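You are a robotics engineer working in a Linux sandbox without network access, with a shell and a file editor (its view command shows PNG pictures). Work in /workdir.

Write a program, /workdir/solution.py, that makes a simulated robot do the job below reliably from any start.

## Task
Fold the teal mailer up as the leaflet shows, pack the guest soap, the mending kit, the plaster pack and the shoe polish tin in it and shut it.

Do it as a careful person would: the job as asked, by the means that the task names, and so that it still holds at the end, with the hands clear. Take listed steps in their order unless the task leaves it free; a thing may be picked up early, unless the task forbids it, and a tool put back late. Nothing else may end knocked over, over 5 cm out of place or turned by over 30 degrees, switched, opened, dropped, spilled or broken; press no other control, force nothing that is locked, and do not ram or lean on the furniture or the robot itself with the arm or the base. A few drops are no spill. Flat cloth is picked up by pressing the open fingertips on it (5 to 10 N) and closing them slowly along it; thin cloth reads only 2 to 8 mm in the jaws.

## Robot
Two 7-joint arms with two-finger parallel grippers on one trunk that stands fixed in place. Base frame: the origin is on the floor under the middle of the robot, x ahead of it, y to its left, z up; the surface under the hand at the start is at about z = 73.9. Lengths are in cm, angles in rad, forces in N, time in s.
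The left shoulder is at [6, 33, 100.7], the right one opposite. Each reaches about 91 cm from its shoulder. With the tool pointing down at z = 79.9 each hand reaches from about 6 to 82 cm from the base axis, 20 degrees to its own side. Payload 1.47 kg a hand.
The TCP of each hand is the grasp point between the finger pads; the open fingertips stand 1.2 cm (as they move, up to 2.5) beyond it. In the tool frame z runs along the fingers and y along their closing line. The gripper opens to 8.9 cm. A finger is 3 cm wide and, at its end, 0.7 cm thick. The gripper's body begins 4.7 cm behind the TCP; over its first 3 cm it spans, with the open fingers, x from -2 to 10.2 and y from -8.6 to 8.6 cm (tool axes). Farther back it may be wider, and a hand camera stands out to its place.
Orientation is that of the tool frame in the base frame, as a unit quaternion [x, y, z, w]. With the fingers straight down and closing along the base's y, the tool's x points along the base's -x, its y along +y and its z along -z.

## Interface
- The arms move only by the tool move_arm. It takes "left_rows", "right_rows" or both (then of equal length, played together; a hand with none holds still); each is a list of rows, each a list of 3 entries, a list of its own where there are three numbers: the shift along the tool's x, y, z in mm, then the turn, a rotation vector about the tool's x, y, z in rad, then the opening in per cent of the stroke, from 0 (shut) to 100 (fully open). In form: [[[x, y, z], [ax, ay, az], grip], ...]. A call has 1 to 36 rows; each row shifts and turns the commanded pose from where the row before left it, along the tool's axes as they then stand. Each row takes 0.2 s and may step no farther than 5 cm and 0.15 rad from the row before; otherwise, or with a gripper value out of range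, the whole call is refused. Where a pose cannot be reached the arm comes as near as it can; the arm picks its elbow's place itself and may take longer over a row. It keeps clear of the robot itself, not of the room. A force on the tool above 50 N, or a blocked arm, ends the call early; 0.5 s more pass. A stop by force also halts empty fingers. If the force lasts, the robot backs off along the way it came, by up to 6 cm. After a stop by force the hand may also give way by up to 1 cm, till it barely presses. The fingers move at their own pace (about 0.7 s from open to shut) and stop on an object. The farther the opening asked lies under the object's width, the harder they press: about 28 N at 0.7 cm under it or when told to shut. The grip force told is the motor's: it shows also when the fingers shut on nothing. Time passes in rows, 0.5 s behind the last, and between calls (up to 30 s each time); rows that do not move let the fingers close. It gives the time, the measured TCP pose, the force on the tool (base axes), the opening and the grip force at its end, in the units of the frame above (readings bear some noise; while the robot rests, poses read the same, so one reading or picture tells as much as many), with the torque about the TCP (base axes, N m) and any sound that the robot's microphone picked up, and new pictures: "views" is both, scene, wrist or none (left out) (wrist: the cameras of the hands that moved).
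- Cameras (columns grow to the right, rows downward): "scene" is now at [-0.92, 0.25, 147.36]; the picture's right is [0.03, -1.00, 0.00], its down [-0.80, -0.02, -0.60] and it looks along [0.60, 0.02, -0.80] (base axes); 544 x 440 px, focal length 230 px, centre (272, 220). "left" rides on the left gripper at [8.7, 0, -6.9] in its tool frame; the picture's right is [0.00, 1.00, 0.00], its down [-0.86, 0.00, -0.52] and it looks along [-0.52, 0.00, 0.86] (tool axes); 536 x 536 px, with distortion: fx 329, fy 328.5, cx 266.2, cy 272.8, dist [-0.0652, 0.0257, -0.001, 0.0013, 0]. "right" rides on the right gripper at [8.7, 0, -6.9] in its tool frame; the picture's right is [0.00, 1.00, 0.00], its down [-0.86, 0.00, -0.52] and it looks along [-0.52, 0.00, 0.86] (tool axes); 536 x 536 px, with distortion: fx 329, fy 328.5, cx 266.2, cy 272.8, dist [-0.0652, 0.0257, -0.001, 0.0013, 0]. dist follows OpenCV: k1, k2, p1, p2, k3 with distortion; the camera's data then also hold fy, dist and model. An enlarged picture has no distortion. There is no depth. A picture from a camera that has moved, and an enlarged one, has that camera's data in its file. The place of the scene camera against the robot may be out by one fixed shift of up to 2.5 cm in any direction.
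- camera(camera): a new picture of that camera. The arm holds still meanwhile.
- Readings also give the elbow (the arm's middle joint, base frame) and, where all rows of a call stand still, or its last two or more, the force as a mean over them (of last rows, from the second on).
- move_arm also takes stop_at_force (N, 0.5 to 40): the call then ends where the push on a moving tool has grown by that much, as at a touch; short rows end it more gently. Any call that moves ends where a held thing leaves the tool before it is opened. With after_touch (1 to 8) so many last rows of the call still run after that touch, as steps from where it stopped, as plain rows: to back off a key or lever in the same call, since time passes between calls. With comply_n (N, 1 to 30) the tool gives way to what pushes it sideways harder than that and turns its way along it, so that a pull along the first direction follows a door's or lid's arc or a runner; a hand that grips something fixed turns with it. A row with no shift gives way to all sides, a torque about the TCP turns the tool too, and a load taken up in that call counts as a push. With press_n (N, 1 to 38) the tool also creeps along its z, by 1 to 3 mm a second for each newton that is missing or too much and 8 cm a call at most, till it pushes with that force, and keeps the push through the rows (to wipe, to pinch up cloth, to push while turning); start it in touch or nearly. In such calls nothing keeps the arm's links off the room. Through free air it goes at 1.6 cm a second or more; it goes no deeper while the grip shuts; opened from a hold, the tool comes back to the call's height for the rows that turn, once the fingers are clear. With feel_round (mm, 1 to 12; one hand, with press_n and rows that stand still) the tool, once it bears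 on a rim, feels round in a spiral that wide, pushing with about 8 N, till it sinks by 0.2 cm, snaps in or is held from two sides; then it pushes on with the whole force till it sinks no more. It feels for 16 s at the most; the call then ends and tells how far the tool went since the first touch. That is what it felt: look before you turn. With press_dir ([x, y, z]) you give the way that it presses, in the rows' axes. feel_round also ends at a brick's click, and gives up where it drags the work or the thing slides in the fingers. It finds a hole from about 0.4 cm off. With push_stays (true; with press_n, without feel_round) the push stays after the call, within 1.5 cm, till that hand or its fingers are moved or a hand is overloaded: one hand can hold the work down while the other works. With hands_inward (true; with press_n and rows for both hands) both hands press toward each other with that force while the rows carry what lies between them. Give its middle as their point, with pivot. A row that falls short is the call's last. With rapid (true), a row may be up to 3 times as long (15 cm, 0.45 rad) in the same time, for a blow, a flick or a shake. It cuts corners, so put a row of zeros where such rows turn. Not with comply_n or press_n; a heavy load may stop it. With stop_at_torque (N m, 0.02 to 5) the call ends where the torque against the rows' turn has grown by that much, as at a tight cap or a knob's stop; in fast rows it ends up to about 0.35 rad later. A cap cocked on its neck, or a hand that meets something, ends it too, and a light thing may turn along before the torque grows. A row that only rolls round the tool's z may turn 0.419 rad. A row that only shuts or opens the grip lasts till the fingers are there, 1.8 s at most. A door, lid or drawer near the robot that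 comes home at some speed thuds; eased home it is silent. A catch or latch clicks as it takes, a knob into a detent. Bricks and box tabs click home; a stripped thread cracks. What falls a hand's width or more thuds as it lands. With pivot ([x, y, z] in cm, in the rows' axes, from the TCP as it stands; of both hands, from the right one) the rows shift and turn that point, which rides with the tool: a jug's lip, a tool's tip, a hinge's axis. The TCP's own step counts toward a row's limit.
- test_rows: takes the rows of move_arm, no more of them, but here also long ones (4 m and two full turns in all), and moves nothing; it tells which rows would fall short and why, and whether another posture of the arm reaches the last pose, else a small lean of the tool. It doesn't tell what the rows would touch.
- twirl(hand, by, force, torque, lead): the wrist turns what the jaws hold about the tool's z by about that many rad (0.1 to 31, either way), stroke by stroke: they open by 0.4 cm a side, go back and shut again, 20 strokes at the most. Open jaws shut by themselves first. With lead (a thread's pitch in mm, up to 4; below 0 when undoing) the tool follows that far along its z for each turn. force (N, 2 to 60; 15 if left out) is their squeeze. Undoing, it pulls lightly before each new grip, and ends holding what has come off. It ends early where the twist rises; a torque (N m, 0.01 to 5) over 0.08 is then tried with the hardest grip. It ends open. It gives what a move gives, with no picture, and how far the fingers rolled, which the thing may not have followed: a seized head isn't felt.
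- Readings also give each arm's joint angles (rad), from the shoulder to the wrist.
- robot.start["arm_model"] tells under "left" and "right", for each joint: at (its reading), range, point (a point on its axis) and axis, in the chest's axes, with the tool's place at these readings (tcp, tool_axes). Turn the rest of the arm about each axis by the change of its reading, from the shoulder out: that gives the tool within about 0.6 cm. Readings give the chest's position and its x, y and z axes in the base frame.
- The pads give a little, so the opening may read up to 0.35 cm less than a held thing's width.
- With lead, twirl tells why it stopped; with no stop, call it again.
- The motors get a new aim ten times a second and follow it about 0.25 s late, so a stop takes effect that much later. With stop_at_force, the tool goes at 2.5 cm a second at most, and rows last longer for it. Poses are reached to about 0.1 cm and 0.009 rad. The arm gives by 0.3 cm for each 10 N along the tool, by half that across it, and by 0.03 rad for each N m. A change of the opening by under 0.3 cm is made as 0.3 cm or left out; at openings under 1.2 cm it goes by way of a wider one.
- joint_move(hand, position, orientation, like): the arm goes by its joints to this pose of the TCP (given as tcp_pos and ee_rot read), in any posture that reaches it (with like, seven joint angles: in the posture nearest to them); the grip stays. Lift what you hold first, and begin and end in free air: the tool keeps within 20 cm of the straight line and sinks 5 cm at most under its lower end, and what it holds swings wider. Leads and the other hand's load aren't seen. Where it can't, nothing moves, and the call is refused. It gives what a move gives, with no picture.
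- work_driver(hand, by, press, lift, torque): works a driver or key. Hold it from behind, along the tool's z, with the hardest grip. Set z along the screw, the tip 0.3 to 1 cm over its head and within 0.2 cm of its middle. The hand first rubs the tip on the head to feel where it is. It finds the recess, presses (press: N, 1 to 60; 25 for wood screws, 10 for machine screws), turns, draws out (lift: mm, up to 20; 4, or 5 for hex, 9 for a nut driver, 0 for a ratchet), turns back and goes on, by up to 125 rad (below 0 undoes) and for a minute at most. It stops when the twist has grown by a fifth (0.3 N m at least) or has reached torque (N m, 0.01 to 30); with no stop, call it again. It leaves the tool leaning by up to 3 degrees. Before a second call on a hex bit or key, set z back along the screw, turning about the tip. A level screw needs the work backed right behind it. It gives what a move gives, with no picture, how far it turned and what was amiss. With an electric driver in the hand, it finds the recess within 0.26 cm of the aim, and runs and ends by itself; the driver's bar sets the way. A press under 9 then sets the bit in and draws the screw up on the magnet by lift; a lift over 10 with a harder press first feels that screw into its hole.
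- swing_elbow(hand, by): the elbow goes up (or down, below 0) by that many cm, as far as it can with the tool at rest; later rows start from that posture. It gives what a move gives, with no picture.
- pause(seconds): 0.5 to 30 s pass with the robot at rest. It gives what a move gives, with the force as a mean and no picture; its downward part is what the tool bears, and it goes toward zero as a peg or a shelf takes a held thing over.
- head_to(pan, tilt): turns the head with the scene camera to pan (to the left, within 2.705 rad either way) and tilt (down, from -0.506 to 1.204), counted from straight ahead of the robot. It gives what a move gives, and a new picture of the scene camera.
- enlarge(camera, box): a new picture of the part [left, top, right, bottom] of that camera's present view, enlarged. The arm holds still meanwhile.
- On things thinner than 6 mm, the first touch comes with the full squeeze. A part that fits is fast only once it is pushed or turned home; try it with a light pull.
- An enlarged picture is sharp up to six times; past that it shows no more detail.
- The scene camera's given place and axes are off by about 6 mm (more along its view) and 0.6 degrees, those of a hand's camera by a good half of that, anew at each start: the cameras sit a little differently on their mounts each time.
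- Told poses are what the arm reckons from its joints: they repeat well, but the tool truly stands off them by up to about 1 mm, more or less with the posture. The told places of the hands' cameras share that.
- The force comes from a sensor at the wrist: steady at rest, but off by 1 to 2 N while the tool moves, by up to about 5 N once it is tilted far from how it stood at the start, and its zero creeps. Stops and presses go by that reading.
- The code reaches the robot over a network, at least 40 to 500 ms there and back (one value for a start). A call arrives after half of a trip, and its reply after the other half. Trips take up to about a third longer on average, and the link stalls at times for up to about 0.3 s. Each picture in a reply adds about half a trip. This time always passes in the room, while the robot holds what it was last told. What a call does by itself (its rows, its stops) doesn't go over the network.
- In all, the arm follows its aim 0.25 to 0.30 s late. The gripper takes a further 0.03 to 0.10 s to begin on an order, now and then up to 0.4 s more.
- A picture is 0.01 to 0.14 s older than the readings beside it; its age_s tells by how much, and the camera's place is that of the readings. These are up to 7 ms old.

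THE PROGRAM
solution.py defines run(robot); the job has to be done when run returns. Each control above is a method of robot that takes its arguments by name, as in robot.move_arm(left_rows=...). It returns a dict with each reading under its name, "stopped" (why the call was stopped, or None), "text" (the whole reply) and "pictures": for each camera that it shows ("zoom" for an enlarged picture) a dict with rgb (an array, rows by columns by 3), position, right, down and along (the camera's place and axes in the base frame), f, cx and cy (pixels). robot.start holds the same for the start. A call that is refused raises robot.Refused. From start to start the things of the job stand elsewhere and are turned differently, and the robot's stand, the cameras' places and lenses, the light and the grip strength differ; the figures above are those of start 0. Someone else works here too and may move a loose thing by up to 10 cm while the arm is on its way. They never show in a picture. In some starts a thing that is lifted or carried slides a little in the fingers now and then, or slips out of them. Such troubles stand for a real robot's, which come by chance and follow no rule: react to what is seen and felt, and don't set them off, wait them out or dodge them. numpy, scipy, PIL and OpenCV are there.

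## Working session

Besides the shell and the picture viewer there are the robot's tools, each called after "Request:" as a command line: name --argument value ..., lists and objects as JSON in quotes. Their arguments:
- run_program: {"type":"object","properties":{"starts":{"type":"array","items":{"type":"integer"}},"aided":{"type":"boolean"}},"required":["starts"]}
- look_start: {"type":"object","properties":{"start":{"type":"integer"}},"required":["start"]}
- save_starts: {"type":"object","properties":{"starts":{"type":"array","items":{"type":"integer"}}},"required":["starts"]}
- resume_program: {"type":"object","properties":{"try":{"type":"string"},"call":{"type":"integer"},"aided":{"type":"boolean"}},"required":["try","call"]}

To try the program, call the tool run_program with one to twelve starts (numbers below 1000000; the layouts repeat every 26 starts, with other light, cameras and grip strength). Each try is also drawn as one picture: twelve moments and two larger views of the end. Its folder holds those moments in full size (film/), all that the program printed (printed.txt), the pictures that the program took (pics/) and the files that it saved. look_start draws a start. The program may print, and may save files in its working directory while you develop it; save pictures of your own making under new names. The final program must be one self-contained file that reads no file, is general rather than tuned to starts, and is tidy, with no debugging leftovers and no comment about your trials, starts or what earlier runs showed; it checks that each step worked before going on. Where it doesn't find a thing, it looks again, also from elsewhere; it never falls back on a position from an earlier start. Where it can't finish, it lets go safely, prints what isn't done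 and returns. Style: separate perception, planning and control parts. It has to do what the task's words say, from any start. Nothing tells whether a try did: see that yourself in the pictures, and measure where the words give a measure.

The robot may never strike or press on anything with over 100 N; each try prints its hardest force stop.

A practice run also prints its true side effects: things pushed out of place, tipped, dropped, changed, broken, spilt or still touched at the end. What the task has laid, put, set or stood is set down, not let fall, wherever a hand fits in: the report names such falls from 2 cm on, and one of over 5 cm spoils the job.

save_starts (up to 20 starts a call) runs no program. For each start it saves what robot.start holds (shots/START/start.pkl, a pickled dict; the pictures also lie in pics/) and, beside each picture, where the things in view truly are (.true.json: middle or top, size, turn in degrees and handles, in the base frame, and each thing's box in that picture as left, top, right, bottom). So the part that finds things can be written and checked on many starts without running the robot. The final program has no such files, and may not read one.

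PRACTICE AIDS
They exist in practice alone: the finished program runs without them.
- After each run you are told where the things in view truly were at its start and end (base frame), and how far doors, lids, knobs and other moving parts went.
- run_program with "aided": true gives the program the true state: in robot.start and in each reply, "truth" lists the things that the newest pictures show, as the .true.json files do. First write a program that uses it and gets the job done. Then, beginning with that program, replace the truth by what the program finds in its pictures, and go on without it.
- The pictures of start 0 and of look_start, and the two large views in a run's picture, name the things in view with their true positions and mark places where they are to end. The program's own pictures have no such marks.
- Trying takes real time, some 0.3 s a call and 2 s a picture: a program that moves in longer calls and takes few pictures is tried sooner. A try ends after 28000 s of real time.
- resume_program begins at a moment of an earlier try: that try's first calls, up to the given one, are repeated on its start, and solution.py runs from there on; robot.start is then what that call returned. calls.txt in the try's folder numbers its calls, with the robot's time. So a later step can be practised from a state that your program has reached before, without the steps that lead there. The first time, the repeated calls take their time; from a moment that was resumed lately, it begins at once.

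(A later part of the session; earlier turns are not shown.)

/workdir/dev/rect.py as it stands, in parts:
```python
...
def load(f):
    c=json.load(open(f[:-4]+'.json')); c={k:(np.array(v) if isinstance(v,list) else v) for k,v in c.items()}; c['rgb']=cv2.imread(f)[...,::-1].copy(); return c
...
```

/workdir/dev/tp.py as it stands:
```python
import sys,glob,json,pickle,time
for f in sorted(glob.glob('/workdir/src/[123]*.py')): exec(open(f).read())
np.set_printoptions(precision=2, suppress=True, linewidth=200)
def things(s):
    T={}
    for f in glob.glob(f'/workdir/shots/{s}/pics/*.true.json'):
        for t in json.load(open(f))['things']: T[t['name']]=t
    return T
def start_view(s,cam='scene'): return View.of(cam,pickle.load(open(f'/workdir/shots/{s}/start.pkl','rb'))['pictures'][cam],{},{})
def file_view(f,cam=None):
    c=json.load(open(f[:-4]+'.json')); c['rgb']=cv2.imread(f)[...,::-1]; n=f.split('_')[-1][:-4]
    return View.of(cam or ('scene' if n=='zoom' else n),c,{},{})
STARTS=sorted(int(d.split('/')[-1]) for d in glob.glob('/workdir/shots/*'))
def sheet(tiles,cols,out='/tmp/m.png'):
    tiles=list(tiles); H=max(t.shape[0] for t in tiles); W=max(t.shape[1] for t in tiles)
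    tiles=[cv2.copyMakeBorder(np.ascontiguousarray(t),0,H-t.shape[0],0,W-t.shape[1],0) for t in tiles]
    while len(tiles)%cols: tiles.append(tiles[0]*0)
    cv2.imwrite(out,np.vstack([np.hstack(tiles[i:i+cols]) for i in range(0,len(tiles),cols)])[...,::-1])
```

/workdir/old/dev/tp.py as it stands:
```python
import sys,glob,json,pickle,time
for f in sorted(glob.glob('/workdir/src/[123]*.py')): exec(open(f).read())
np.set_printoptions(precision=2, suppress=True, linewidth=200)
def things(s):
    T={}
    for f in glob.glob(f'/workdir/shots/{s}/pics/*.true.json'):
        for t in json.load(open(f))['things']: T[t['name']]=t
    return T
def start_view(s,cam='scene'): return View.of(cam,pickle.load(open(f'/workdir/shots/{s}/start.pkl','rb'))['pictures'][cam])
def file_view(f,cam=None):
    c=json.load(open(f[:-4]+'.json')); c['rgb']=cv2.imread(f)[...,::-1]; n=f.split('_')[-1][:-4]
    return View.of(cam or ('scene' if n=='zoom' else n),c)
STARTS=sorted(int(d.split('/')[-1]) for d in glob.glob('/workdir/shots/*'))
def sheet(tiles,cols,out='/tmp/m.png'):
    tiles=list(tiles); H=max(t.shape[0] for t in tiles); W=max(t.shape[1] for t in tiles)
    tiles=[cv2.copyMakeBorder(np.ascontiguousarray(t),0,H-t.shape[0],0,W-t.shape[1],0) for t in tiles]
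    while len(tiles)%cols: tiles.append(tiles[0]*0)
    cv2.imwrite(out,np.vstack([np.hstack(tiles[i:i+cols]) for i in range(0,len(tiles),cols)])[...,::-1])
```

```bash
cd /workdir && for r in 042_start0 042_start5 042_start9 043_start6 043_start11 043_start13 044_start4 045_start3 045_start7 045_start17 045_start20 046_start10 046_start12 046_start14 046_start21 046_start46 046_start8; do echo "$r $(grep -m1 ' s2 move' runs/$r/trace.txt | grep -o 'M\[[^ ]*')"; dev/t $r 2 2 | grep fold_front | sed -n '1p;3p;4p' | cut -c1-260; done; cat dev/off.py; cat dev/kin.py
```

```text
042_start0 M[44.9,0.0,74.0]y0t0
54 fold_front_wall:591 [-0.5,0.7,0.9,2.3,-0.2,0.2,0.5][48.07,2.71,76.76]g23 [-1.5,-0.4,2.6,2.6,-1.5,0.5,2.6][30.29,-2.43,73.51]g23
57 fold_front_wall:596 [-0.5,0.7,0.9,2.3,-0.3,0.2,0.5][48.41,2.55,76.3]g22 [-1.7,-0.3,2.4,2.4,-1.3,0.3,2.0][42.37,-2.33,79.2]g22
58 fold_front_wall:597 [-0.5,0.7,0.9,2.3,-0.3,0.2,0.5][48.41,2.55,76.3]g22 [-1.7,-0.3,2.5,2.4,-1.3,0.3,2.0][42.71,-2.32,78.74]g22
042_start5 M[42.3,-0.2,74.7]y2t0
44 fold_front_wall:591 [-0.5,0.7,1.0,2.4,-0.3,0.2,0.6][45.56,2.56,77.39]g20 [-1.4,-0.3,2.6,2.6,-1.5,0.6,2.6][27.58,-3.5,74.13]g22
47 fold_front_wall:596 [-0.5,0.7,1.0,2.4,-0.3,0.1,0.6][45.83,2.43,76.95]g20 [-1.6,-0.2,2.4,2.5,-1.4,0.3,2.1][39.65,-2.79,79.82]g22
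48 fold_front_wall:597 [-0.5,0.7,1.0,2.4,-0.3,0.1,0.6][45.83,2.43,76.95]g20 [-1.6,-0.2,2.4,2.5,-1.3,0.3,2.1][40.02,-2.75,79.37]g22
042_start9 M[53.8,-13.0,74.6]y-38t0
69 fold_front_wall:591 [-0.1,0.6,0.8,2.3,-2.5,0.5,2.2][43.71,-2.01,74.11]g23 [-2.1,-0.5,2.4,2.3,1.6,0.6,-0.4][54.48,-17.11,77.39]g22
72 fold_front_wall:596 [0.1,0.7,0.6,1.9,-1.7,0.3,1.4][53.19,-9.61,79.93]g22 [-2.1,-0.5,2.4,2.3,1.7,0.6,-0.4][54.77,-17.15,76.86]g22
73 fold_front_wall:597 [0.1,0.7,0.6,1.9,-1.6,0.3,1.3][53.49,-9.83,79.47]g22 [-2.1,-0.5,2.4,2.3,1.7,0.6,-0.4][54.77,-17.15,76.86]g22
043_start6 M[48.8,0.1,74.4]y1t0
65 fold_front_wall:592 [-0.4,0.8,0.9,2.1,-0.3,0.3,0.5][51.92,3.06,76.94]g22 [-1.6,-0.4,2.6,2.5,-1.6,0.5,2.6][33.99,-2.47,73.99]g23
68 fold_front_wall:597 [-0.4,0.8,0.9,2.1,-0.3,0.3,0.5][52.17,2.93,76.66]g22 [-1.8,-0.4,2.5,2.3,-1.3,0.2,2.0][46.14,-2.22,79.8]g22
69 fold_front_wall:598 [-0.4,0.8,0.9,2.1,-0.3,0.3,0.5][52.18,2.93,76.66]g21 [-1.8,-0.4,2.5,2.3,-1.3,0.2,2.0][46.55,-2.16,79.31]g22
043_start11 M[54.3,0.0,73.4]y5t0
54 fold_front_wall:592 [-0.4,0.9,0.9,2.0,-0.3,0.4,0.6][57.2,2.94,76.1]g22 [-1.4,-0.6,2.3,2.4,-1.9,0.2,2.9][39.9,-3.56,72.75]g23
57 fold_front_wall:597 [-0.4,0.9,0.8,1.9,-0.3,0.3,0.6][57.58,2.75,75.62]g22 [-1.8,-0.6,2.3,2.2,-1.1,0.0,1.8][51.89,-2.64,78.53]g22
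58 fold_front_wall:598 [-0.4,0.9,0.8,1.9,-0.3,0.3,0.6][57.58,2.75,75.62]g22 [-1.8,-0.6,2.4,2.2,-1.1,0.0,1.7][52.24,-2.59,78.09]g22
043_start13 M[50.8,0.1,73.8]y-8t0
46 fold_front_wall:592 [-0.5,0.9,1.0,2.0,-0.4,0.5,0.5][54.21,2.27,76.66]g20 [-1.5,-0.5,2.5,2.4,-1.3,0.4,2.5][35.9,-0.39,73.38]g23
51 fold_front_wall:597 [-0.5,1.0,1.0,2.0,-0.4,0.5,0.4][54.58,2.1,76.1]g20 [-1.7,-0.4,2.4,2.3,-1.0,0.3,1.9][47.95,-1.91,79.24]g22
52 fold_front_wall:598 [-0.5,1.0,1.0,1.9,-0.4,0.5,0.4][54.58,2.1,76.11]g20 [-1.8,-0.5,2.5,2.2,-1.0,0.3,1.8][48.32,-1.96,78.77]g22
044_start4 M[45.8,-0.3,73.2]y2t0
68 fold_front_wall:603 [0.5,0.4,0.1,2.2,1.1,0.5,-0.4][48.71,2.62,76.03]g20 [-1.5,-0.4,2.6,2.6,-1.7,0.5,2.7][31.11,-3.25,72.72]g20
71 fold_front_wall:608 [0.5,0.5,0.1,2.2,1.1,0.5,-0.5][49.12,2.54,75.44]g20 [-1.7,-0.4,2.4,2.4,-1.4,0.2,2.1][43.19,-2.61,78.5]g21
72 fold_front_wall:609 [0.5,0.5,0.1,2.2,1.1,0.5,-0.5][49.13,2.54,75.44]g20 [-1.7,-0.4,2.4,2.4,-1.4,0.2,2.1][43.62,-2.6,77.99]g21
045_start3 M[46.8,0.4,74.2]y-4t0
43 fold_front_wall:604 [-0.3,0.7,0.8,2.2,0.1,0.3,0.2][50.28,2.86,76.99]g16 [0.4,0.4,0.7,2.5,-1.6,1.0,2.6][32.05,-1.13,73.75]g16
46 fold_front_wall:609 [-0.3,0.7,0.8,2.2,0.1,0.3,0.1][50.68,2.73,76.52]g16 [0.2,0.3,0.6,2.3,-1.5,0.7,2.1][44.09,-1.92,79.52]g14
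47 fold_front_wall:610 [-0.3,0.7,0.8,2.2,0.1,0.3,0.1][50.68,2.72,76.52]g16 [0.2,0.4,0.6,2.3,-1.5,0.7,2.1][44.44,-1.94,79.05]g14
045_start7 M[44.8,0.2,73.6]y-5t0
53 fold_front_wall:604 [-0.3,0.6,0.8,2.2,0.2,0.3,0.1][48.03,2.54,76.15]g22 [-0.7,-0.9,2.1,2.6,-0.0,0.1,1.6][29.79,-1.3,73.13]g23
56 fold_front_wall:609 [-0.3,0.7,0.8,2.2,0.2,0.3,0.1][48.38,2.44,75.8]g22 [-1.1,-0.7,2.0,2.5,-0.1,0.1,1.3][41.93,-2.19,78.78]g22
57 fold_front_wall:610 [-0.3,0.7,0.8,2.2,0.2,0.3,0.1][48.38,2.43,75.8]g21 [-1.1,-0.7,2.0,2.5,-0.1,0.1,1.3][42.33,-2.22,78.3]g22
045_start17 M[50.7,0.1,74.0]y5t0
62 fold_front_wall:604 [-0.3,0.7,0.8,2.1,-0.0,0.3,0.4][53.55,3.06,76.8]g23 [0.1,0.5,0.8,2.5,-1.9,0.9,2.5][36.32,-3.45,73.55]g22
65 fold_front_wall:609 [-0.3,0.7,0.8,2.1,-0.0,0.2,0.4][53.99,3.0,76.29]g23 [-0.0,0.4,0.8,2.3,-1.7,0.6,2.0][48.41,-2.3,79.3]g22
66 fold_front_wall:610 [-0.3,0.7,0.8,2.1,-0.0,0.2,0.4][54.0,3.0,76.29]g22 [-0.0,0.5,0.7,2.2,-1.7,0.6,2.0][48.79,-2.27,78.82]g22
045_start20 M[41.2,-0.3,74.9]y0t0
70 fold_front_wall:604 [-0.4,0.5,0.9,2.4,0.4,0.2,0.1][44.18,2.41,77.58]g20 [-0.1,-1.5,2.0,2.6,1.5,0.7,0.6][26.53,-3.0,74.41]g23
73 fold_front_wall:609 [-0.3,0.5,0.9,2.4,0.4,0.2,0.1][44.47,2.29,77.16]g21 [-0.9,-0.6,1.9,2.6,0.2,0.0,1.0][38.51,-2.81,80.04]g22
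74 fold_front_wall:610 [-0.3,0.5,0.9,2.4,0.4,0.2,0.1][44.48,2.29,77.16]g21 [-0.9,-0.6,1.9,2.6,0.2,0.0,1.0][38.9,-2.78,79.57]g22
046_start10 M[44.5,0.4,74.8]y-7t0
42 fold_front_wall:605 [-0.3,0.6,0.8,2.2,0.2,0.4,0.1][47.93,2.74,77.61]g23 [-0.7,-0.8,2.0,2.6,-0.1,0.2,1.7][29.39,-0.34,74.29]g22
45 fold_front_wall:610 [-0.3,0.6,0.8,2.2,0.2,0.3,0.1][48.32,2.67,77.1]g23 [-1.0,-0.6,2.0,2.5,-0.2,0.2,1.4][41.35,-1.67,79.91]g22
46 fold_front_wall:611 [-0.3,0.6,0.8,2.2,0.2,0.3,0.1][48.32,2.67,77.1]g23 [-1.1,-0.6,2.0,2.5,-0.2,0.2,1.4][41.71,-1.73,79.45]g22
046_start12 M[52.0,0.0,74.3]y7t0
70 fold_front_wall:605 [-0.3,0.7,0.8,2.1,-0.0,0.3,0.4][54.55,2.87,77.14]g21 [-1.3,-0.7,2.5,2.6,0.9,-0.4,0.4][37.59,-4.49,73.95]g23
73 fold_front_wall:610 [-0.3,0.7,0.8,2.1,-0.0,0.2,0.4][55.05,2.7,76.67]g20 [-1.4,-0.7,2.3,2.3,0.9,-0.1,-0.0][49.79,-2.97,79.78]g22
74 fold_front_wall:611 [-0.3,0.7,0.8,2.1,-0.0,0.2,0.4][55.05,2.7,76.67]g20 [-1.5,-0.7,2.3,2.3,0.9,-0.1,-0.0][50.24,-2.93,79.24]g22
046_start14 M[45.5,0.1,74.6]y0t0
53 fold_front_wall:605 [-0.3,0.6,0.8,2.3,0.3,0.3,0.1][48.79,2.65,77.23]g23 [-0.3,-1.5,2.0,2.6,1.6,0.6,0.4][31.05,-2.73,74.04]g23
56 fold_front_wall:610 [-0.3,0.6,0.8,2.2,0.3,0.2,0.1][49.16,2.48,76.81]g22 [-0.4,-1.9,1.7,2.6,1.7,1.1,0.2][35.47,-2.66,80.71]g22
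68 fold_front_wall:605 [-0.3,0.6,0.8,2.2,0.2,0.2,0.3][50.95,3.15,77.39]g23 [-0.8,-0.9,2.1,2.7,0.1,-0.2,1.3][33.77,-3.54,74.0]g23
046_start21 M[40.8,-0.2,74.7]y3t0
81 fold_front_wall:605 [-0.4,0.5,0.9,2.4,0.4,0.1,0.1][43.81,2.6,77.67]g23 [-0.1,-1.5,2.0,2.7,1.5,0.6,0.6][26.05,-3.62,74.37]g23
84 fold_front_wall:610 [-0.4,0.5,0.9,2.4,0.4,0.1,0.1][44.05,2.56,76.96]g23 [-0.8,-0.7,1.9,2.6,0.4,0.0,0.8][38.18,-2.94,79.97]g22
85 fold_front_wall:611 [-0.4,0.5,0.9,2.4,0.4,0.1,0.1][44.05,2.56,76.96]g23 [-0.9,-0.6,2.0,2.6,0.4,-0.0,0.8][38.58,-2.93,79.48]g22
046_start46 M[40.8,-0.3,74.5]y1t0
73 fold_front_wall:605 [-0.3,0.5,0.9,2.4,0.4,0.2,0.1][44.04,2.51,77.56]g19 [-0.1,-1.5,2.0,2.6,1.5,0.7,0.6][26.21,-2.84,74.06]g19
76 fold_front_wall:610 [-0.3,0.6,0.9,2.4,0.4,0.1,0.1][44.31,2.35,76.72]g18 [-0.9,-0.6,1.9,2.6,0.2,0.0,1.0][38.23,-2.7,79.64]g18
77 fold_front_wall:611 [-0.3,0.6,0.9,2.4,0.4,0.1,0.1][44.31,2.35,76.73]g18 [-0.9,-0.6,1.9,2.6,0.2,0.0,1.0][38.58,-2.69,79.16]g18
046_start8 M[42.3,-0.4,74.3]y6t0
53 fold_front_wall:605 [-0.3,0.5,0.9,2.4,0.4,0.1,0.1][44.97,2.75,77.07]g22 [-0.1,-1.6,2.1,2.7,1.7,0.7,0.4][27.97,-4.19,73.88]g21
56 fold_front_wall:610 [-0.3,0.6,0.9,2.4,0.4,0.1,0.1][45.46,2.63,76.61]g23 [-0.4,-1.6,1.7,2.6,1.6,0.8,0.1][34.61,-3.51,81.69]g22
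68 fold_front_wall:605 [-0.3,0.6,0.9,2.4,0.3,0.1,0.2][47.16,2.84,77.06]g21 [-0.3,-1.3,2.1,2.6,1.8,0.4,0.1][30.09,-4.73,73.75]g22
"""offline IK/clearance of the real Job: python3 dev/off.py EDGE_X EDGE_YAW [first last] ; env START=n uses that start's things"""
import sys, glob, inspect, json, os
exec(open('/workdir/dev/tp.py').read())
for f in sorted(glob.glob('/workdir/src/[4-6]*.py')) + ['/workdir/dev/kin.py']: exec(compile(open(f).read(), f, 'exec'))
ARGS = [float(a) for a in sys.argv[1:]]
_rec = {}
def _wrap(name):
    old = getattr(Site, name)
    def new(self, panel, spot, folds, *a, **k):
        p = old(self, panel, spot, folds, *a, **k); _rec[id(p)] = (p, dict(folds), panel, self, name); return p
    setattr(Site, name, new)
_wrap('against'); _wrap('pinching')
_sr, _lp, _lq, _op = side_roll, lid_push, lid_press, Pose.opened
def side_roll(m, h, roll, *a): p = _sr(m, h, roll, *a); _rec[id(p)] = (p, {**m.folds, **side_folds(h, 90, roll)}, ('inner', h), m.site, 'pinching'); return p
def lid_push(s, h, l, t, *a): p = _lp(s, h, l, t, *a); _rec[id(p)] = (p, {**JOB.mailer.folds, 'lid': l, 'tuck': t}, 'tuck', s, 'against'); return p
def lid_press(s, h, l, *a): p = _lq(s, h, l, *a); _rec[id(p)] = (p, {**JOB.mailer.folds, 'lid': min(l, 90), 'tuck': 100}, 'lid', s, 'against'); return p
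_wp = wing_push
def wing_push(m, h, a, *g): p = _wp(m, h, a, *g); _rec[id(p)] = (p, {**m.folds, ('wing', h): a}, ('wing', h), m.site, 'against'); return p
class OffArms(Arms):
    f = {}; touch = {h: None for h in HAND}; known = None
    def press(s, *a): pass
    def holds(s, *a): return True
    heard = property(lambda s: 'click, click', lambda s, v: None)
    def measured(s, h):
        p = super().measured(h); return _op(p, .8) if inspect.stack(0)[1].function == '_fold_wing' else p
    def together(s, paths, pace=FAST, **o):
        worst = {}; fr = [f for f in inspect.stack(0) if '50_job' in f.filename]
        if JOB.mailer is not s.known: s.known = JOB.mailer; s.f, s._site = dict(s.known.folds), s.known.site
        for i in range(max(map(len, paths.values()))):
            goal = {h: [p[min(i, len(p) - 1)]] for h, p in paths.items()}; f0, s0 = dict(s.f), s._site; was = dict(s.touch)
            for h, (p,) in goal.items():
                if id(p) in _rec and (len(paths) == 1 or h == next(iter(paths))): _, s.f, pan, st, kind = _rec[id(p)]; s._site = st.on(LEFT)
                s.touch[h] = _rec[id(p)][2:5:2] if id(p) in _rec else None
            steps = s._steps(goal, 1.5)
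            for k, step in enumerate(steps):
                a = (k + 1) / len(steps); f = {n: f0.get(n, 0) * (1 - a) + s.f.get(n, 0) * a for n in {*f0, *s.f}}
                st = Site(s0.origin * (1 - a) + s._site.origin * a, s0.yaw * (1 - a) + s._site.yaw * a)
                for h in HAND:
                    p = step.get(h, s.pose[h]); ts = [t for t in (s.touch[h], was[h]) if t]
                    if apart(p.tip, st.origin) > 36 or fr[0].function == '_slide_blank': continue
                    for d, part, n in card_clear(st, p, f):
                        if d > 0.4: break
                        if part in ('tip', 'finger') and (d > 0.1 or n not in ('floor', 'table') and not (os.environ.get('TIPS') and h in paths and pace == FAST)): continue
                        if part == 'link' and (h not in paths or d > .2): continue
                        if n == 'table' and JOB.edge.local(p.tip)[0] < 0: continue
                        if any(n == t[0] and (part == 'tip' or t[1] == 'pinching' and part in ('finger', 'link')) for t in ts): continue
                        key = HAND[h][0] + '.' + part + '/' + nm(n)
                        if d < worst.get(key, (9,))[0]: worst[key] = (d, i)
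            Arms.together(s, goal, pace=max(pace, 2))
        if fr[0].function == '_slide_blank': JOB.mailer = Mailer(fr[0].frame.f_locals['course'][-1], {})
        rep = s.robot.report(); w = ' '.join(f"{k}:{d:.1f}@{i}" for k, (d, i) in sorted(worst.items(), key=lambda x: (x[0].split('/')[0][2:] in ('tip', 'finger'), x[1]))[:4])
        if rep or w: print(' ', fr[0].function[:12], fr[0].lineno, rep, w)
        return 'stop_at_force' in o and fr[0].function in ('_set_down', '_press_lid')
class OffEyes:
    wood = None
    def __getattr__(s, n): return lambda *a, **k: None
LASTP = {}
class Keep(dict):
    def pop(s, k, *a): LASTP[k] = s[k]; return dict.pop(s, k)
def find_good(view, wood, edge, good, *a, **k): return [LASTP[good]]
def flap_angle(*a): return 90
JOB = Job(Fake()); JOB.arms = OffArms(JOB.arms.robot); JOB.eyes = OffEyes()
for n in dir(Job):
    if n == 'look' or n.startswith('_confirm') or n.startswith('_measure'): setattr(JOB, n, lambda *a, **k: None)
_pl = JOB._press_lid; JOB._press_lid = lambda h: (_pl(h), JOB._note({'lid': 90, 'tuck': 90}))
JOB.edge = Site(vec(ARGS[0], 0, 74), ARGS[1]); JOB.bench = work_bench(JOB.edge); JOB.mailer = Mailer(brink(JOB.edge, JOB.bench), {})
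T = things(int(os.environ.get('START', 0))); JOB.places = Keep({g: Place(vec(*T[g.name]['centre'][:2], 74), T[g.name]['yaw']) for g in GOODS})
if 'START' in os.environ: JOB.mailer = Mailer(Site(vec(*T['teal mailer']['centre'][:2], 74), wrap(T['teal mailer']['yaw'] + 90)), {})
_p = Plan(JOB.mailer.site.point(4, 0, 0), 80, .5); _l = JOB.edge.local(_p.points()) - (0, JOB.edge.local(_p.middle)[1], 0)
JOB.room = Room(_p, np.minimum(62 - abs(_l[..., 1]), 46 - _l[..., 0])); print('bench', JOB.bench.origin, JOB.bench.yaw)
first, last = (int(ARGS[2]), int(ARGS[3])) if len(ARGS) > 2 else (1, 99)
JOB.rest(); _tg = OffArms.together
for i, (name, step, *_) in enumerate(steps_of(JOB)):
    if i == 0 or i > last: continue
    if i < first:
        OffArms.together = lambda s, *a, **k: 'stop_at_force' in k and inspect.stack(0)[2].function == '_set_down'
        if 1 < i < 9: step()
        continue
    OffArms.together = _tg; print(i, name, f'{JOB.arms.robot.time:.0f}s'); step()
print(f'{JOB.arms.robot.time:.0f}s')
"""offline IK + clearance. exec after the src parts."""
import pickle, numpy as np
from scipy.spatial import cKDTree
np.set_printoptions(precision=2, suppress=True, linewidth=200)
START0 = pickle.load(open('/workdir/shots/0/start.pkl','rb'))
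import os
NULLGAIN=float(os.environ.get('NG',0.3))
def fk(hand, q):
    m = START0['arm_model'][HAND[hand]]; R = np.eye(3); t = vec(0,0,100.68); P=[]; A=[]
    for i in range(7):
        p = vec(*m['point'][i]); a = unit(m['axis'][i]); P.append(R@p+t); A.append(R@a)
        B = turn(a, np.degrees(q[i]-m['at'][i])); t = t + R@(p-B@p); R = R@B
    return R@vec(*m['tcp'])+t, R@np.array(m['tool_axes']).T, np.array(P), np.array(A)
RANGE = np.array(START0['arm_model']['left']['range'])
def ik(hand, q, tcp, rot, iters=12):
    q = q.copy()
    for it in range(iters):
        p,R,P,A = fk(hand,q)
        e = np.r_[(tcp-p)/30, cv2.Rodrigues(rot@R.T)[0].ravel()]
        if it>1 and np.abs(e).max()<3e-4: break
        J = np.vstack([np.cross(A,p-P).T/30, A.T])
        W = np.ones(7)
        for _ in range(2):
            Jw = J*W; Ji = Jw.T@np.linalg.inv(Jw@Jw.T+4e-4*np.eye(6)); dq = Ji@e
            if it<2:
                g = np.zeros(7); g[:3] = np.cross(A[:3],P[3]-P[:3])@vec(0,0.35*hand,1)/30*NULLGAIN
                lim = np.maximum(0,np.abs(q-RANGE.mean(1))-(np.ptp(RANGE,axis=1)/2-0.4)); g -= np.sign(q-RANGE.mean(1))*lim*0.5
                dq += (np.eye(7)-Ji@Jw)@(g*W)
            hit = (q+dq<RANGE[:,0])|(q+dq>RANGE[:,1])
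            if not hit.any(): break
            W[hit]=0
        q = np.clip(q+dq*min(1,0.3/(np.abs(dq).max()+1e-9)),RANGE[:,0],RANGE[:,1]); q[3]=max(q[3],0.42)
    p,R,P,A = fk(hand,q)
    return q, np.linalg.norm(tcp-p)+30*np.linalg.norm(cv2.Rodrigues(rot@R.T)[0]), P
def boxpts(x,y,z,d=0.6):
    g=[np.linspace(a,b,max(2,int(np.ceil((b-a)/d))+1)) for a,b in (x,y,z)]
    G=np.stack(np.meshgrid(*g,indexing='ij'),-1); m=np.ones(G.shape[:3],bool); m[1:-1,1:-1,1:-1]=False; return G[m]
def tube(a,b,r,d=0.8):
    a=vec(*a);b=vec(*b); L=np.linalg.norm(b-a); w=(b-a)/L; x=unit(np.cross(w,[.3,.5,.81])); y=np.cross(w,x)
    return np.array([a+w*s+r*(np.cos(t)*x+np.sin(t)*y) for s in np.linspace(0,L,int(L/d)+2) for t in np.linspace(0,2*np.pi,int(6.3*r/d)+3)])
_cam = boxpts((-1.3,1.3),(-1.3,1.3),(-2.7,-0.1))@turn((0,1,0),-31.2).T+vec(8.7,0,-6.9)
_body = boxpts((-3.75,3.75),(-5,5),(-15,-4.7),0.8); _body=_body*np.c_[np.where(np.abs(_body[:,1])>3,1-(np.abs(_body[:,1])-3)*0.15,1),np.ones((len(_body),2))]
FIXED = {'body':_body,'conn':boxpts((-6,-3.7),(-1.6,1.6),(-12.5,-8.5)),'cam':np.vstack([_cam,tube((3.7,0,-12.5),(9.2,0,-8.3),0.5)]),'flange':tube((0,0,-15),(0,0,-28),4,1.2)}
_cache={}
def hand_parts(w):
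    k=round(w,1)
    if k not in _cache:
        t=finger_reach(k); h=k/2
        fin=np.vstack([boxpts((-1.5,1.5),(h,h+.65),(t-4,t-1.5),.4),boxpts((-.8,.8),(h+.65,h+1.3),(t-4,t-1.5),.4)])
        tip=np.vstack([boxpts((-1.5,1.5),(h,h+.65),(t-1.5,t),.3),boxpts((-.6,.6),(h+.65,h+1.3),(t-1.5,t-.85),.3)])
        a=np.arcsin((h-.89)/5.5); piv=vec(0,3.5,-8.45); kn=turn((1,0,0),-np.degrees(a)-9.3)@(vec(0,5.1,-3.7)-piv)+piv
        pr=[(h+.2,t-4,1.6),(h+1.7,t-4.6,1.6),(h+3.0,t-5.65,1.2),(kn[1],kn[2],.7),(kn[1]*.5+2.4,kn[2]*.5-4.2,.7)]
        link=np.array([(x*(p[2]+s*(q[2]-p[2])),p[0]+s*(q[0]-p[0]),p[1]+s*(q[1]-p[1])) for p,q in zip(pr,pr[1:]) for s in np.linspace(0,1,6) for x in (-1,-.5,0,.5,1)])
        link=np.vstack([link,[(x,h+.2+s*(1.3-h-.2),t-4.4+s*(-7-t+4.4)) for s in np.linspace(0,1,8) for x in (-1.7,0,1.7)]])
        m=lambda P: np.vstack([P,P*(1,-1,1)])
        _cache[k]={**FIXED,'tip':m(tip),'finger':m(fin),'link':m(link)}
    return _cache[k]
def world_parts(pose): return {k:v@pose.rot.T+pose.tcp for k,v in hand_parts(pose.width).items()}
def poly_dist(P2,poly):
    a=np.array(poly); b=np.roll(a,-1,0); d=b-a; r=P2[:,None]-a; t=np.clip((r*d).sum(-1)/(d*d).sum(-1),0,1)
    dist=np.linalg.norm(r-t[...,None]*d,axis=-1).min(1)
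    cond=((a[:,1]>P2[:,None,1])!=(b[:,1]>P2[:,None,1]))&(P2[:,None,0]<a[:,0]+(P2[:,None,1]-a[:,1])*d[:,0]/np.where(d[:,1]==0,1e-9,d[:,1]))
    return np.where(cond.sum(1)%2==1,0,dist)
def card_clear(site,pose,folds,skip=()):
    out=[]; fr=panel_frames(folds); s=site.on(LEFT)
    for part,P in world_parts(pose).items():
        L=s.local(P); out.append((P[:,2].min()-74,part,'table'))
        for n,(R,t) in fr.items():
            if part=='tip' and n in skip: continue
            Q=(L-t)@R; near=np.abs(Q[:,2]-.15)<3
            if not near.any(): continue
            Q=Q[near]; out.append((np.hypot(poly_dist(Q[:,:2],PANELS[n].outline),Q[:,2]-.15).min()-.15,part,n))
    return sorted(out,key=lambda x:x[0])
def arm_pts(P): return np.vstack([tube(P[3],P[4],4.5,2),tube(P[4],P[6]+unit(P[4]-P[6])*5,4.5,2)])
def hands_clear(a,b,Pa=None,Pb=None):
    A=world_parts(a);B=world_parts(b)
    if Pa is not None: A['arm']=arm_pts(Pa); B['arm']=arm_pts(Pb)
    nb=np.concatenate([[k]*len(v) for k,v in B.items()]); tr=cKDTree(np.vstack(list(B.values()))); best=(99,'','')
    for k,v in A.items():
        d,i=tr.query(v,distance_upper_bound=12); j=d.argmin()
        if d[j]<best[0]: best=(d[j],k,str(nb[i[j]]))
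    return best
class Fake:
    """stands in for the robot: integrates rows, runs IK"""
    def __init__(s):
        s.start=dict(START0); s.q={h:np.array(START0['arm_model'][HAND[h]]['at']) for h in HAND}
        s.t={h:(vec(*START0[HAND[h]+'_tcp_pos']),Rotation.from_quat(START0[HAND[h]+'_ee_rot']).as_matrix(),8.88) for h in HAND}; s.P={h:fk(h,s.q[h])[2] for h in HAND}; s.reset(); s.time=0
    def reset(s): s.stat={h:dict(err=0,stretch=0,lim=9,j=0,jump=0,j6=9) for h in HAND}; s.hh=(99,'','')
    def pose(s,h): p,R,w=s.t[h]; return Pose(p+R[:,2]*finger_reach(w),R,w)
    def move_arm(s,left_rows=None,right_rows=None,**kw):
        rows={h:r for h,r in ((LEFT,left_rows),(RIGHT,right_rows)) if r}
        n=len(next(iter(rows.values()))); s.time+=n*.2+.8
        for i in range(n):
            for h,r in rows.items():
                sh,tw,g=r[i]; assert np.linalg.norm(sh)<=50 and np.linalg.norm(tw)<=.15,(sh,tw)
                p,R,w=s.t[h]; s.t[h]=(p+R@vec(*sh)/10,R@Rotation.from_rotvec(tw).as_matrix(),g*.0888)
                q,err,P=ik(h,s.q[h],*s.t[h][:2]); st=s.stat[h]; st['jump']=max(st['jump'],np.abs(q-s.q[h]).max()); s.q[h]=q; s.P[h]=P
                st['err']=max(st['err'],err); st['j6']=min(st['j6'],q[5]); st['stretch']=max(st['stretch'],np.linalg.norm(P[4]-P[0]))
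                b=P[4]+fk(h,q)[3][4]*((P[3]-P[4])@fk(h,q)[3][4]); st['ext']=max(st.get('ext',0),h*b[1]+4.5,h*P[3][1]+6,h*P[4][1]+6)
                mg=np.minimum(q-RANGE[:,0],RANGE[:,1]-q)
                if mg.min()<st['lim']: st['lim']=mg.min(); st['j']=mg.argmin()+1
            if i%2==0 or i==n-1: s.hh=min(s.hh,hands_clear(s.pose(LEFT),s.pose(RIGHT),s.P[LEFT],s.P[RIGHT]))
        r={'text':'','stopped':None,'time_s':s.time}
        for h in HAND:
            p,R,w=s.t[h]; n=HAND[h]; r.update({n+'_tcp_pos':p,n+'_ee_rot':Rotation.from_matrix(R).as_quat(),n+'_gripper_width':w,n+'_force':[0,0,0],n+'_elbow':s.P[h][3],n+'_joint angles':s.q[h]})
        return r
    def joint_move(s,hand,position,orientation,like):
        h=LEFT if hand=='left' else RIGHT; s.t[h]=(vec(*position),Rotation.from_quat(orientation).as_matrix(),s.t[h][2]); s.q[h]=vec(*like)
        s.q[h]=ik(h,s.q[h],*s.t[h][:2],40)[0]
        return s.move_arm(**{hand+'_rows':[[[0,0,0],[0,0,0],s.t[h][2]/.0888]]})
    def swing_elbow(s,hand,by):
        h=LEFT if hand=='left' else RIGHT; z0=s.P[h][3][2]; s.swings=getattr(s,'swings',0)+1
        for i in range(150):
            p,R,P,A=fk(h,s.q[h]); J=np.vstack([np.cross(A,p-P).T/30, A.T]); n=np.linalg.svd(J)[2][-1]; d=(np.cross(A[:3],P[3]-P[:3]).T@n[:3])
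            if P[3][2]>z0+by or abs(d[2])<0.08*np.linalg.norm(d): break
            s.q[h]=ik(h,s.q[h]+n*np.sign(d[2])*.05,*s.t[h][:2])[0]
        return s.move_arm(**{hand+'_rows':[[[0,0,0],[0,0,0],s.t[h][2]/.0888]]})
    def report(s):
        o=' '.join(f"{HAND[h][0]}["+(f"X{st['ext']:.0f} " if h<0 and st.get('ext',0)>62 else '')+(f"str{st['stretch']:.1f}" if st['stretch']>61 else '')+(f" J{st['j']}:{st['lim']:.2f}" if st['lim']<.15 else '')+(f" SING{st['j6']:.2f}" if st['j6']<.25 else '')+(f" ERR{st['err']:.1f}" if st['err']>.15 else '')+(f" JUMP{st['jump']:.1f}" if st['jump']>.45 else '')+']' for h,st in s.stat.items() if st['stretch'])
        if s.hh[0]<4: o+=f" hh{s.hh[0]:.1f}:{s.hh[1]}/{s.hh[2]}"
        s.reset(); return o.replace('l[]','').replace('r[]','').strip()
def nm(n): return n if isinstance(n,str) else n[0]+('L' if n[1]>0 else 'R')
def clear_str(site,pose,folds,skip=(),under=1.0):
    return ' '.join(f"{p}/{nm(n)}:{d:.1f}" for d,p,n in [x for x in card_clear(site,pose,folds,skip) if x[0]<under][:5])
```

```bash
cd /workdir && for r in 042_start0 042_start5 042_start9 043_start6 043_start11 044_start4 045_start3 045_start7 045_start17 046_start12 046_start8; do echo "$r"; dev/t $r 1 2 | grep -v "^[0-9]* m" | tail -1| cut -c1-260;  dev/t $r 2 2 | grep -v "^[0-9]* m" | head -1 | cut -c1-260; done; cat dev/devlib.py
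```

```text
042_start0
52 rest:442 [-1.8,0.6,1.8,2.0,-0.6,1.3,-0.4][50.62,44.25,98.14]g23 [-1.7,0.7,1.8,2.0,-0.7,1.4,-0.3][50.63,-44.11,98.09]g23
54 fold_front_wall:591 [-0.5,0.7,0.9,2.3,-0.2,0.2,0.5][48.07,2.71,76.76]g23 [-1.5,-0.4,2.6,2.6,-1.5,0.5,2.6][30.29,-2.43,73.51]g23
042_start5
42 rest:442 [-1.7,0.6,1.8,2.0,-0.6,1.3,-0.4][50.73,44.11,98.09]g20 [-1.8,0.5,1.7,2.0,-0.5,1.3,-0.5][50.63,-44.1,98.04]g22
44 fold_front_wall:591 [-0.5,0.7,1.0,2.4,-0.3,0.2,0.6][45.56,2.56,77.39]g20 [-1.4,-0.3,2.6,2.6,-1.5,0.6,2.6][27.58,-3.5,74.13]g22
042_start9
67 rest:444 [-1.6,0.4,1.7,2.0,-0.5,1.2,-0.5][51.96,35.62,98.13]g22 [-2.2,0.2,1.8,2.0,-0.2,1.2,-0.7][47.76,-52.21,98.14]g22
69 fold_front_wall:591 [-0.1,0.6,0.8,2.3,-2.5,0.5,2.2][43.71,-2.01,74.11]g23 [-2.1,-0.5,2.4,2.3,1.6,0.6,-0.4][54.48,-17.11,77.39]g22
043_start6
63 rest:445 [-1.8,0.5,1.7,2.0,-0.5,1.3,-0.5][50.69,44.16,98.03]g22 [-1.7,0.6,1.8,2.0,-0.6,1.3,-0.4][50.61,-44.09,98.12]g23
65 fold_front_wall:592 [-0.4,0.8,0.9,2.1,-0.3,0.3,0.5][51.92,3.06,76.94]g22 [-1.6,-0.4,2.6,2.5,-1.6,0.5,2.6][33.99,-2.47,73.99]g23
043_start11
52 rest:443 [-1.8,0.5,1.7,2.0,-0.5,1.3,-0.5][50.6,44.09,98.1]g22 [-1.8,0.6,1.8,2.0,-0.6,1.3,-0.4][50.56,-44.28,98.04]g23
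54 fold_front_wall:592 [-0.4,0.9,0.9,2.0,-0.3,0.4,0.6][57.2,2.94,76.1]g22 [-1.4,-0.6,2.3,2.4,-1.9,0.2,2.9][39.9,-3.56,72.75]g23
044_start4
66 rest:454 [0.2,-0.0,-0.4,2.0,-0.0,1.1,-0.9][50.62,44.18,98.17]g21 [-1.9,0.3,1.7,2.0,-0.4,1.2,-0.6][50.77,-44.02,98.22]g20
68 fold_front_wall:603 [0.5,0.4,0.1,2.2,1.1,0.5,-0.4][48.71,2.62,76.03]g20 [-1.5,-0.4,2.6,2.6,-1.7,0.5,2.7][31.11,-3.25,72.72]g20
045_start3
41 rest:457 [-1.0,-0.1,0.8,2.0,0.0,1.1,-0.9][50.59,44.09,98.1]g16 [-1.2,-0.1,0.9,2.0,0.1,1.1,-0.9][50.58,-44.1,98.17]g16
43 fold_front_wall:604 [-0.3,0.7,0.8,2.2,0.1,0.3,0.2][50.28,2.86,76.99]g16 [0.4,0.4,0.7,2.5,-1.6,1.0,2.6][32.05,-1.13,73.75]g16
045_start7
51 rest:457 [-1.1,-0.1,0.9,2.0,0.1,1.1,-0.9][50.65,44.15,98.14]g22 [-0.7,-0.0,0.5,2.0,0.0,1.1,-0.9][50.64,-44.12,98.02]g22
53 fold_front_wall:604 [-0.3,0.6,0.8,2.2,0.2,0.3,0.1][48.03,2.54,76.15]g22 [-0.7,-0.9,2.1,2.6,-0.0,0.1,1.6][29.79,-1.3,73.13]g23
045_start17
60 rest:453 [-1.5,-0.1,1.2,2.0,0.1,1.1,-1.0][50.61,44.2,98.06]g23 [-1.4,-0.1,1.1,2.0,0.1,1.1,-0.9][50.67,-43.99,98.02]g21
62 fold_front_wall:604 [-0.3,0.7,0.8,2.1,-0.0,0.3,0.4][53.55,3.06,76.8]g23 [0.1,0.5,0.8,2.5,-1.9,0.9,2.5][36.32,-3.45,73.55]g22
046_start12
68 rest:458 [-1.2,-0.1,0.9,2.0,0.1,1.1,-0.9][50.54,44.0,98.07]g21 [-1.1,-0.1,0.8,2.0,0.0,1.1,-0.9][50.7,-43.96,98.07]g23
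70 fold_front_wall:605 [-0.3,0.7,0.8,2.1,-0.0,0.3,0.4][54.55,2.87,77.14]g21 [-1.3,-0.7,2.5,2.6,0.9,-0.4,0.4][37.59,-4.49,73.95]g23
046_start8
51 rest:458 [-1.2,-0.1,1.0,2.0,0.1,1.1,-0.9][50.56,44.14,98.16]g23 [-1.5,-0.1,1.2,2.0,0.1,1.1,-1.0][50.55,-44.24,98.18]g21
53 fold_front_wall:605 [-0.3,0.5,0.9,2.4,0.4,0.1,0.1][44.97,2.75,77.07]g22 [-0.1,-1.6,2.1,2.7,1.7,0.7,0.4][27.97,-4.19,73.88]g21


# ---------------- dev only ----------------
import time as _time, os as _os, pickle as _pickle
np.set_printoptions(precision=1, suppress=True, linewidth=200)
OFFLINE = False
_NAMES = {'front wall': 'front', 'back wall': 'back', 'lid': 'lid', 'tuck flap': 'tuck'}
_SHORT = {'front': 'F', 'back': 'B', 'lid': 'LID', 'tuck': 'TUCK', 'floor': 'FL'}
for _s, _n in ((LEFT, 'left'), (RIGHT, 'right')):
    for _a, _b, _c in (('inner wall', 'inner', 'IN'), ('wall top', 'top', 'TOP'), ('outer wall', 'outer', 'OUT'), ('front ear', 'front ear', 'FE'), ('back ear', 'back ear', 'BE'), ('lid wing', 'wing', 'W')):
        _NAMES[_n + ' ' + _a] = (_b, _s); _SHORT[_b, _s] = _n[0] + _c
def truth_folds(r):
    return {_NAMES[t['name'][12:]]: t['now'] for t in r.get('truth') or [] if 'now' in t and t['name'][12:] in _NAMES}
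def fold_str(f):
    return ' '.join(sorted(f"{_SHORT[k]}={v:.0f}" for k, v in f.items() if abs(v) >= 1.5))
def truth_thing(r, name):
    return next((t for t in r.get('truth') or [] if t['name'] == name), None)
def truth_line(r):
    m = truth_thing(r, 'teal mailer')
    return (f"M{m['centre']}y{m['yaw'] + 90:.0f}t{m['tilt']} ".replace(', ', ',') if m else '') + fold_str(truth_folds(r))
def truth_site(r, z=None):
    m = truth_thing(r, 'teal mailer')
    return Site(vec(m['centre'][0], m['centre'][1], m['foot_top_z'][0] if z is None else z), wrap(m['yaw'] + 90))
def extra_text(r):
    return [l[:300].replace("out of reach, approached as far as the arm can","OOR").replace("the force on the tool changed by as much as was asked","TOUCH") for l in r['text'].split('\n') if not l.startswith(('time_s', 'left_', 'right_', 'chest', 'head', 'stops so far', 'left joints', 'right joints'))]
import sys as _sys, base64 as _b64, zlib as _zlib, traceback as _tb, dataclasses as _dc
def plain(x):
    if _dc.is_dataclass(x): return ('@', type(x).__name__, [plain(getattr(x, f.name)) for f in _dc.fields(x)])
    if isinstance(x, dict): return ('@', 'dict', [(plain(k), plain(v)) for k, v in x.items()])
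    return x
def unplain(x):
    if isinstance(x, tuple) and len(x) == 3 and isinstance(x[0], str) and x[0] == '@':
        return {unplain(k): unplain(v) for k, v in x[2]} if x[1] == 'dict' else globals()[x[1]](*map(unplain, x[2]))
    return x
class Spy:
    """counts calls, writes trace.txt and the data of each picture"""
    def __init__(s, robot): s.r = robot; s.start = robot.start; s.Refused = robot.Refused; s.n = 0; s.out = open('trace.txt', 'w'); s.pics = []; s.job = None; s.step = 0; s.last = robot.start; s.known = {}
    def __getattr__(s, name):
        def call(**k):
            where = [f'{f.name}:{f.lineno}' for f in _tb.extract_stack() if hasattr(Job, f.name)]
            r = getattr(s.r, name)(**k); s.n += 1; s.last = r; s.known.update(truth_folds(r))
            line = f"{s.n} s{s.step} {name[:4]} {where[-1] if where else ''} t{r.get('time_s', 0):.0f} "
            if 'left_force' in r and name not in ('camera', 'enlarge'):
                line += ' '.join(f"{n[0]}F{','.join(f'{x:.0f}' for x in r[n + '_force'])}w{r[n + '_gripper_width']:.2f}" for n in ('left', 'right')).replace('-0,', '0,').replace('-0w', '0w') + ' '
            line += truth_line(r) + ' ' + ' '.join(extra_text(r) if name not in ('camera', 'enlarge') else [])
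            if 'left_force' in r: line += ' ## ' + ' '.join(str(np.round(r[n + '_joint angles'], 1).tolist()) + str(r[n + '_tcp_pos']) + f"g{r[n + '_grip_force']:.0f}" for n in ('left', 'right')).replace(', ', ',')
            line += ' ## ' + ' '.join(f"{g.name[:2]}{t['centre']}y{t['yaw']:.0f}t{t['tilt']}".replace(', ', ',') for g in GOODS for t in [truth_thing(r, g.name)] if t)
            s.out.write(line + '\n'); s.out.flush()
            for cam, p in (r.get('pictures') or {}).items():
                j = s.job
                s.pics.append(dict(call=s.n, step=s.step, where=where, camera='scene' if cam == 'zoom' else cam, hands=plain({h: j.arms.measured(h) for h in HAND}), elbows={h: j.arms.elbow(h) for h in HAND}, errors=dict(j.eyes.errors), wood=dict(j.eyes.wood), mailer=plain(j.mailer), truth=r.get('truth'), known=dict(s.known)))
            return r
        return call
def job_state(job):
    return plain({'job': {k: v for k, v in vars(job).items() if k not in ('arms', 'eyes')}, 'eyes': {'errors': job.eyes.errors, 'wood': job.eyes.wood}})
RESUME = None; LAST = 99; AFTER = None
def run(robot):
    global SPY
    SPY = spy = Spy(robot); job = spy.job = Job(spy); first = 0; states = {}
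    if RESUME:
        first, spy.n, st = _pickle.loads(_zlib.decompress(_b64.b64decode(RESUME))); st = unplain(st)
        vars(job).update(st['job']); vars(job.eyes).update(st['eyes']); job.eyes.scene()
    try:
        for i, (name, step, *sts) in enumerate(steps_of(job)):
            if i < first: continue
            spy.step = i; states[i] = (i, spy.n, job_state(job))
            if i > LAST: break
            ok = job.attempt(step, *sts) if hasattr(job, 'attempt') else step() or True
            m = job.mailer
            if m: spy.out.write(f"== {i} {name}: {m.site.origin[:2]} y{m.site.yaw:.1f} {fold_str({k: v for k, v in m.folds.items() if v != 90 and v != 88})} | {truth_line(spy.last)}\n")
            if AFTER: AFTER(job, i)
            if not ok: print('GAVE UP', i, name); break
        else: print('finished')
    except Setback as e: print('SETBACK', spy.step, e)
    finally: _pickle.dump((states, spy.pics), open('dev.pkl', 'wb')); spy.out.flush()
_fit_mailer = fit_mailer; SPY = None
def fit_mailer(views, guess, creases=()):
    t = _time.time(); m, match = _fit_mailer(views, guess, creases)
    if SPY and (match > 0.8 or not creases):
        t0 = truth_thing(SPY.last, 'teal mailer')
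        off = f"d{m.site.origin[0] - t0['centre'][0]:.1f},{m.site.origin[1] - t0['centre'][1]:.1f},{wrap(m.site.yaw - t0['yaw'] - 90):.0f}" if t0 else f'{m.site.origin[:2]}y{m.site.yaw:.0f}'
        SPY.out.write(f"{SPY.n} s{SPY.step} fit{len(views)} m{match:.2f} {off} " + ' '.join(f"{_SHORT[c]}={m.folds[c]:.0f}({SPY.known.get(c, 0):.0f})" for c in creases) + f" {_time.time() - t:.1f}s\n")
    return m, match
```

```bash
cd /workdir && cat dev/joints.py; for r in 045_start7 045_start20 046_start10 046_start12 046_start14 046_start21 046_start46; do echo $r; python3 dev/joints.py $r | cut -c1-400; done; python3 -c "
import pickle;print(pickle.load(open('shots/0/start.pkl','rb'))['arm_model']['left']['range'])"
```

```text
import sys,glob,re,pickle,numpy as np
M=pickle.load(open('/workdir/shots/0/start.pkl','rb'))['arm_model']; R=np.array(M['left']['range']); 
if len(sys.argv)>2: print(R.round(2).tolist())
for d in sorted(glob.glob(f'/workdir/runs/{sys.argv[1]}*')):
    w={}
    for l in open(d+'/trace.txt'):
        p=l.split(' ## ')
        if len(p)<3 or ' move ' not in p[0] or ' s0 ' in p[0] and int(l.split()[0])<3: continue
        for h,q in zip('lr',p[1].split()):
            q=np.array(eval(q.split(']')[0]+']')); m=np.minimum(q-R[:,0],R[:,1]-q); j=m.argmin(); a=l.split()
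            if m[j]<0.3: k=f"{a[1]}{h}J{j+1}"; w[k]=min(w.get(k,(9,)),(round(float(m[j]),2),a[3]))
    print(d[-9:],' '.join(f"{k}:{v[0]}@{v[1]}" for k,v in w.items()))
045_start7
45_start7 s6lJ7:0.15@_raise_side:1681 s6rJ7:0.25@lock_side:1734 s7rJ7:0.25@_raise_side:1681 s7lJ7:0.25@lock_side:1734 s12rJ7:0.25@_withdraw:1461 s13rJ7:0.25@_approach:1485
045_start20
5_start20 s6lJ7:0.15@_raise_side:1681 s6rJ7:0.25@lock_side:1734 s7rJ7:0.15@_raise_side:1681 s7lJ7:0.25@lock_side:1734
046_start10
6_start10 s6lJ7:0.15@_raise_side:1682 s7rJ7:0.15@_raise_side:1682 s7lJ7:0.15@lock_side:1733 s13rJ7:0.15@_approach:1486
046_start12
6_start12 s6lJ7:0.05@_raise_side:1682 s6rJ7:0.25@lock_side:1733 s7rJ7:0.05@_raise_side:1682 s7lJ7:0.25@lock_side:1733 s13rJ7:0.15@_approach:1486
046_start14
6_start14 s2rJ2:0.12@_release:1594 s2rJ4:-0.04@_withdraw:1462 s6lJ7:0.05@_raise_side:1682 s7rJ7:0.25@_raise_side:1682 s7lJ7:0.25@lock_side:1733 s12rJ7:0.15@_withdraw:1462
046_start21
6_start21 s6lJ7:0.15@_raise_side:1682 s6rJ7:0.25@lock_side:1733 s7rJ7:0.15@_raise_side:1682 s7lJ7:0.15@lock_side:1733
046_start46
6_start46 s6lJ7:0.15@_raise_side:1682 s6rJ7:0.25@lock_side:1733 s7rJ7:0.15@_raise_side:1682 s7lJ7:0.15@lock_side:1733 s10lJ7:0.15@_withdraw:1462 s12rJ7:0.25@_withdraw:1462
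[[-3.05433, 3.05433], [-2.02458, 2.05949], [-3.05433, 3.05433], [-0.05236, 3.15905], [-3.05433, 3.05433], [-1.65806, 3.10669], [-3.05433, 3.05433]]
```

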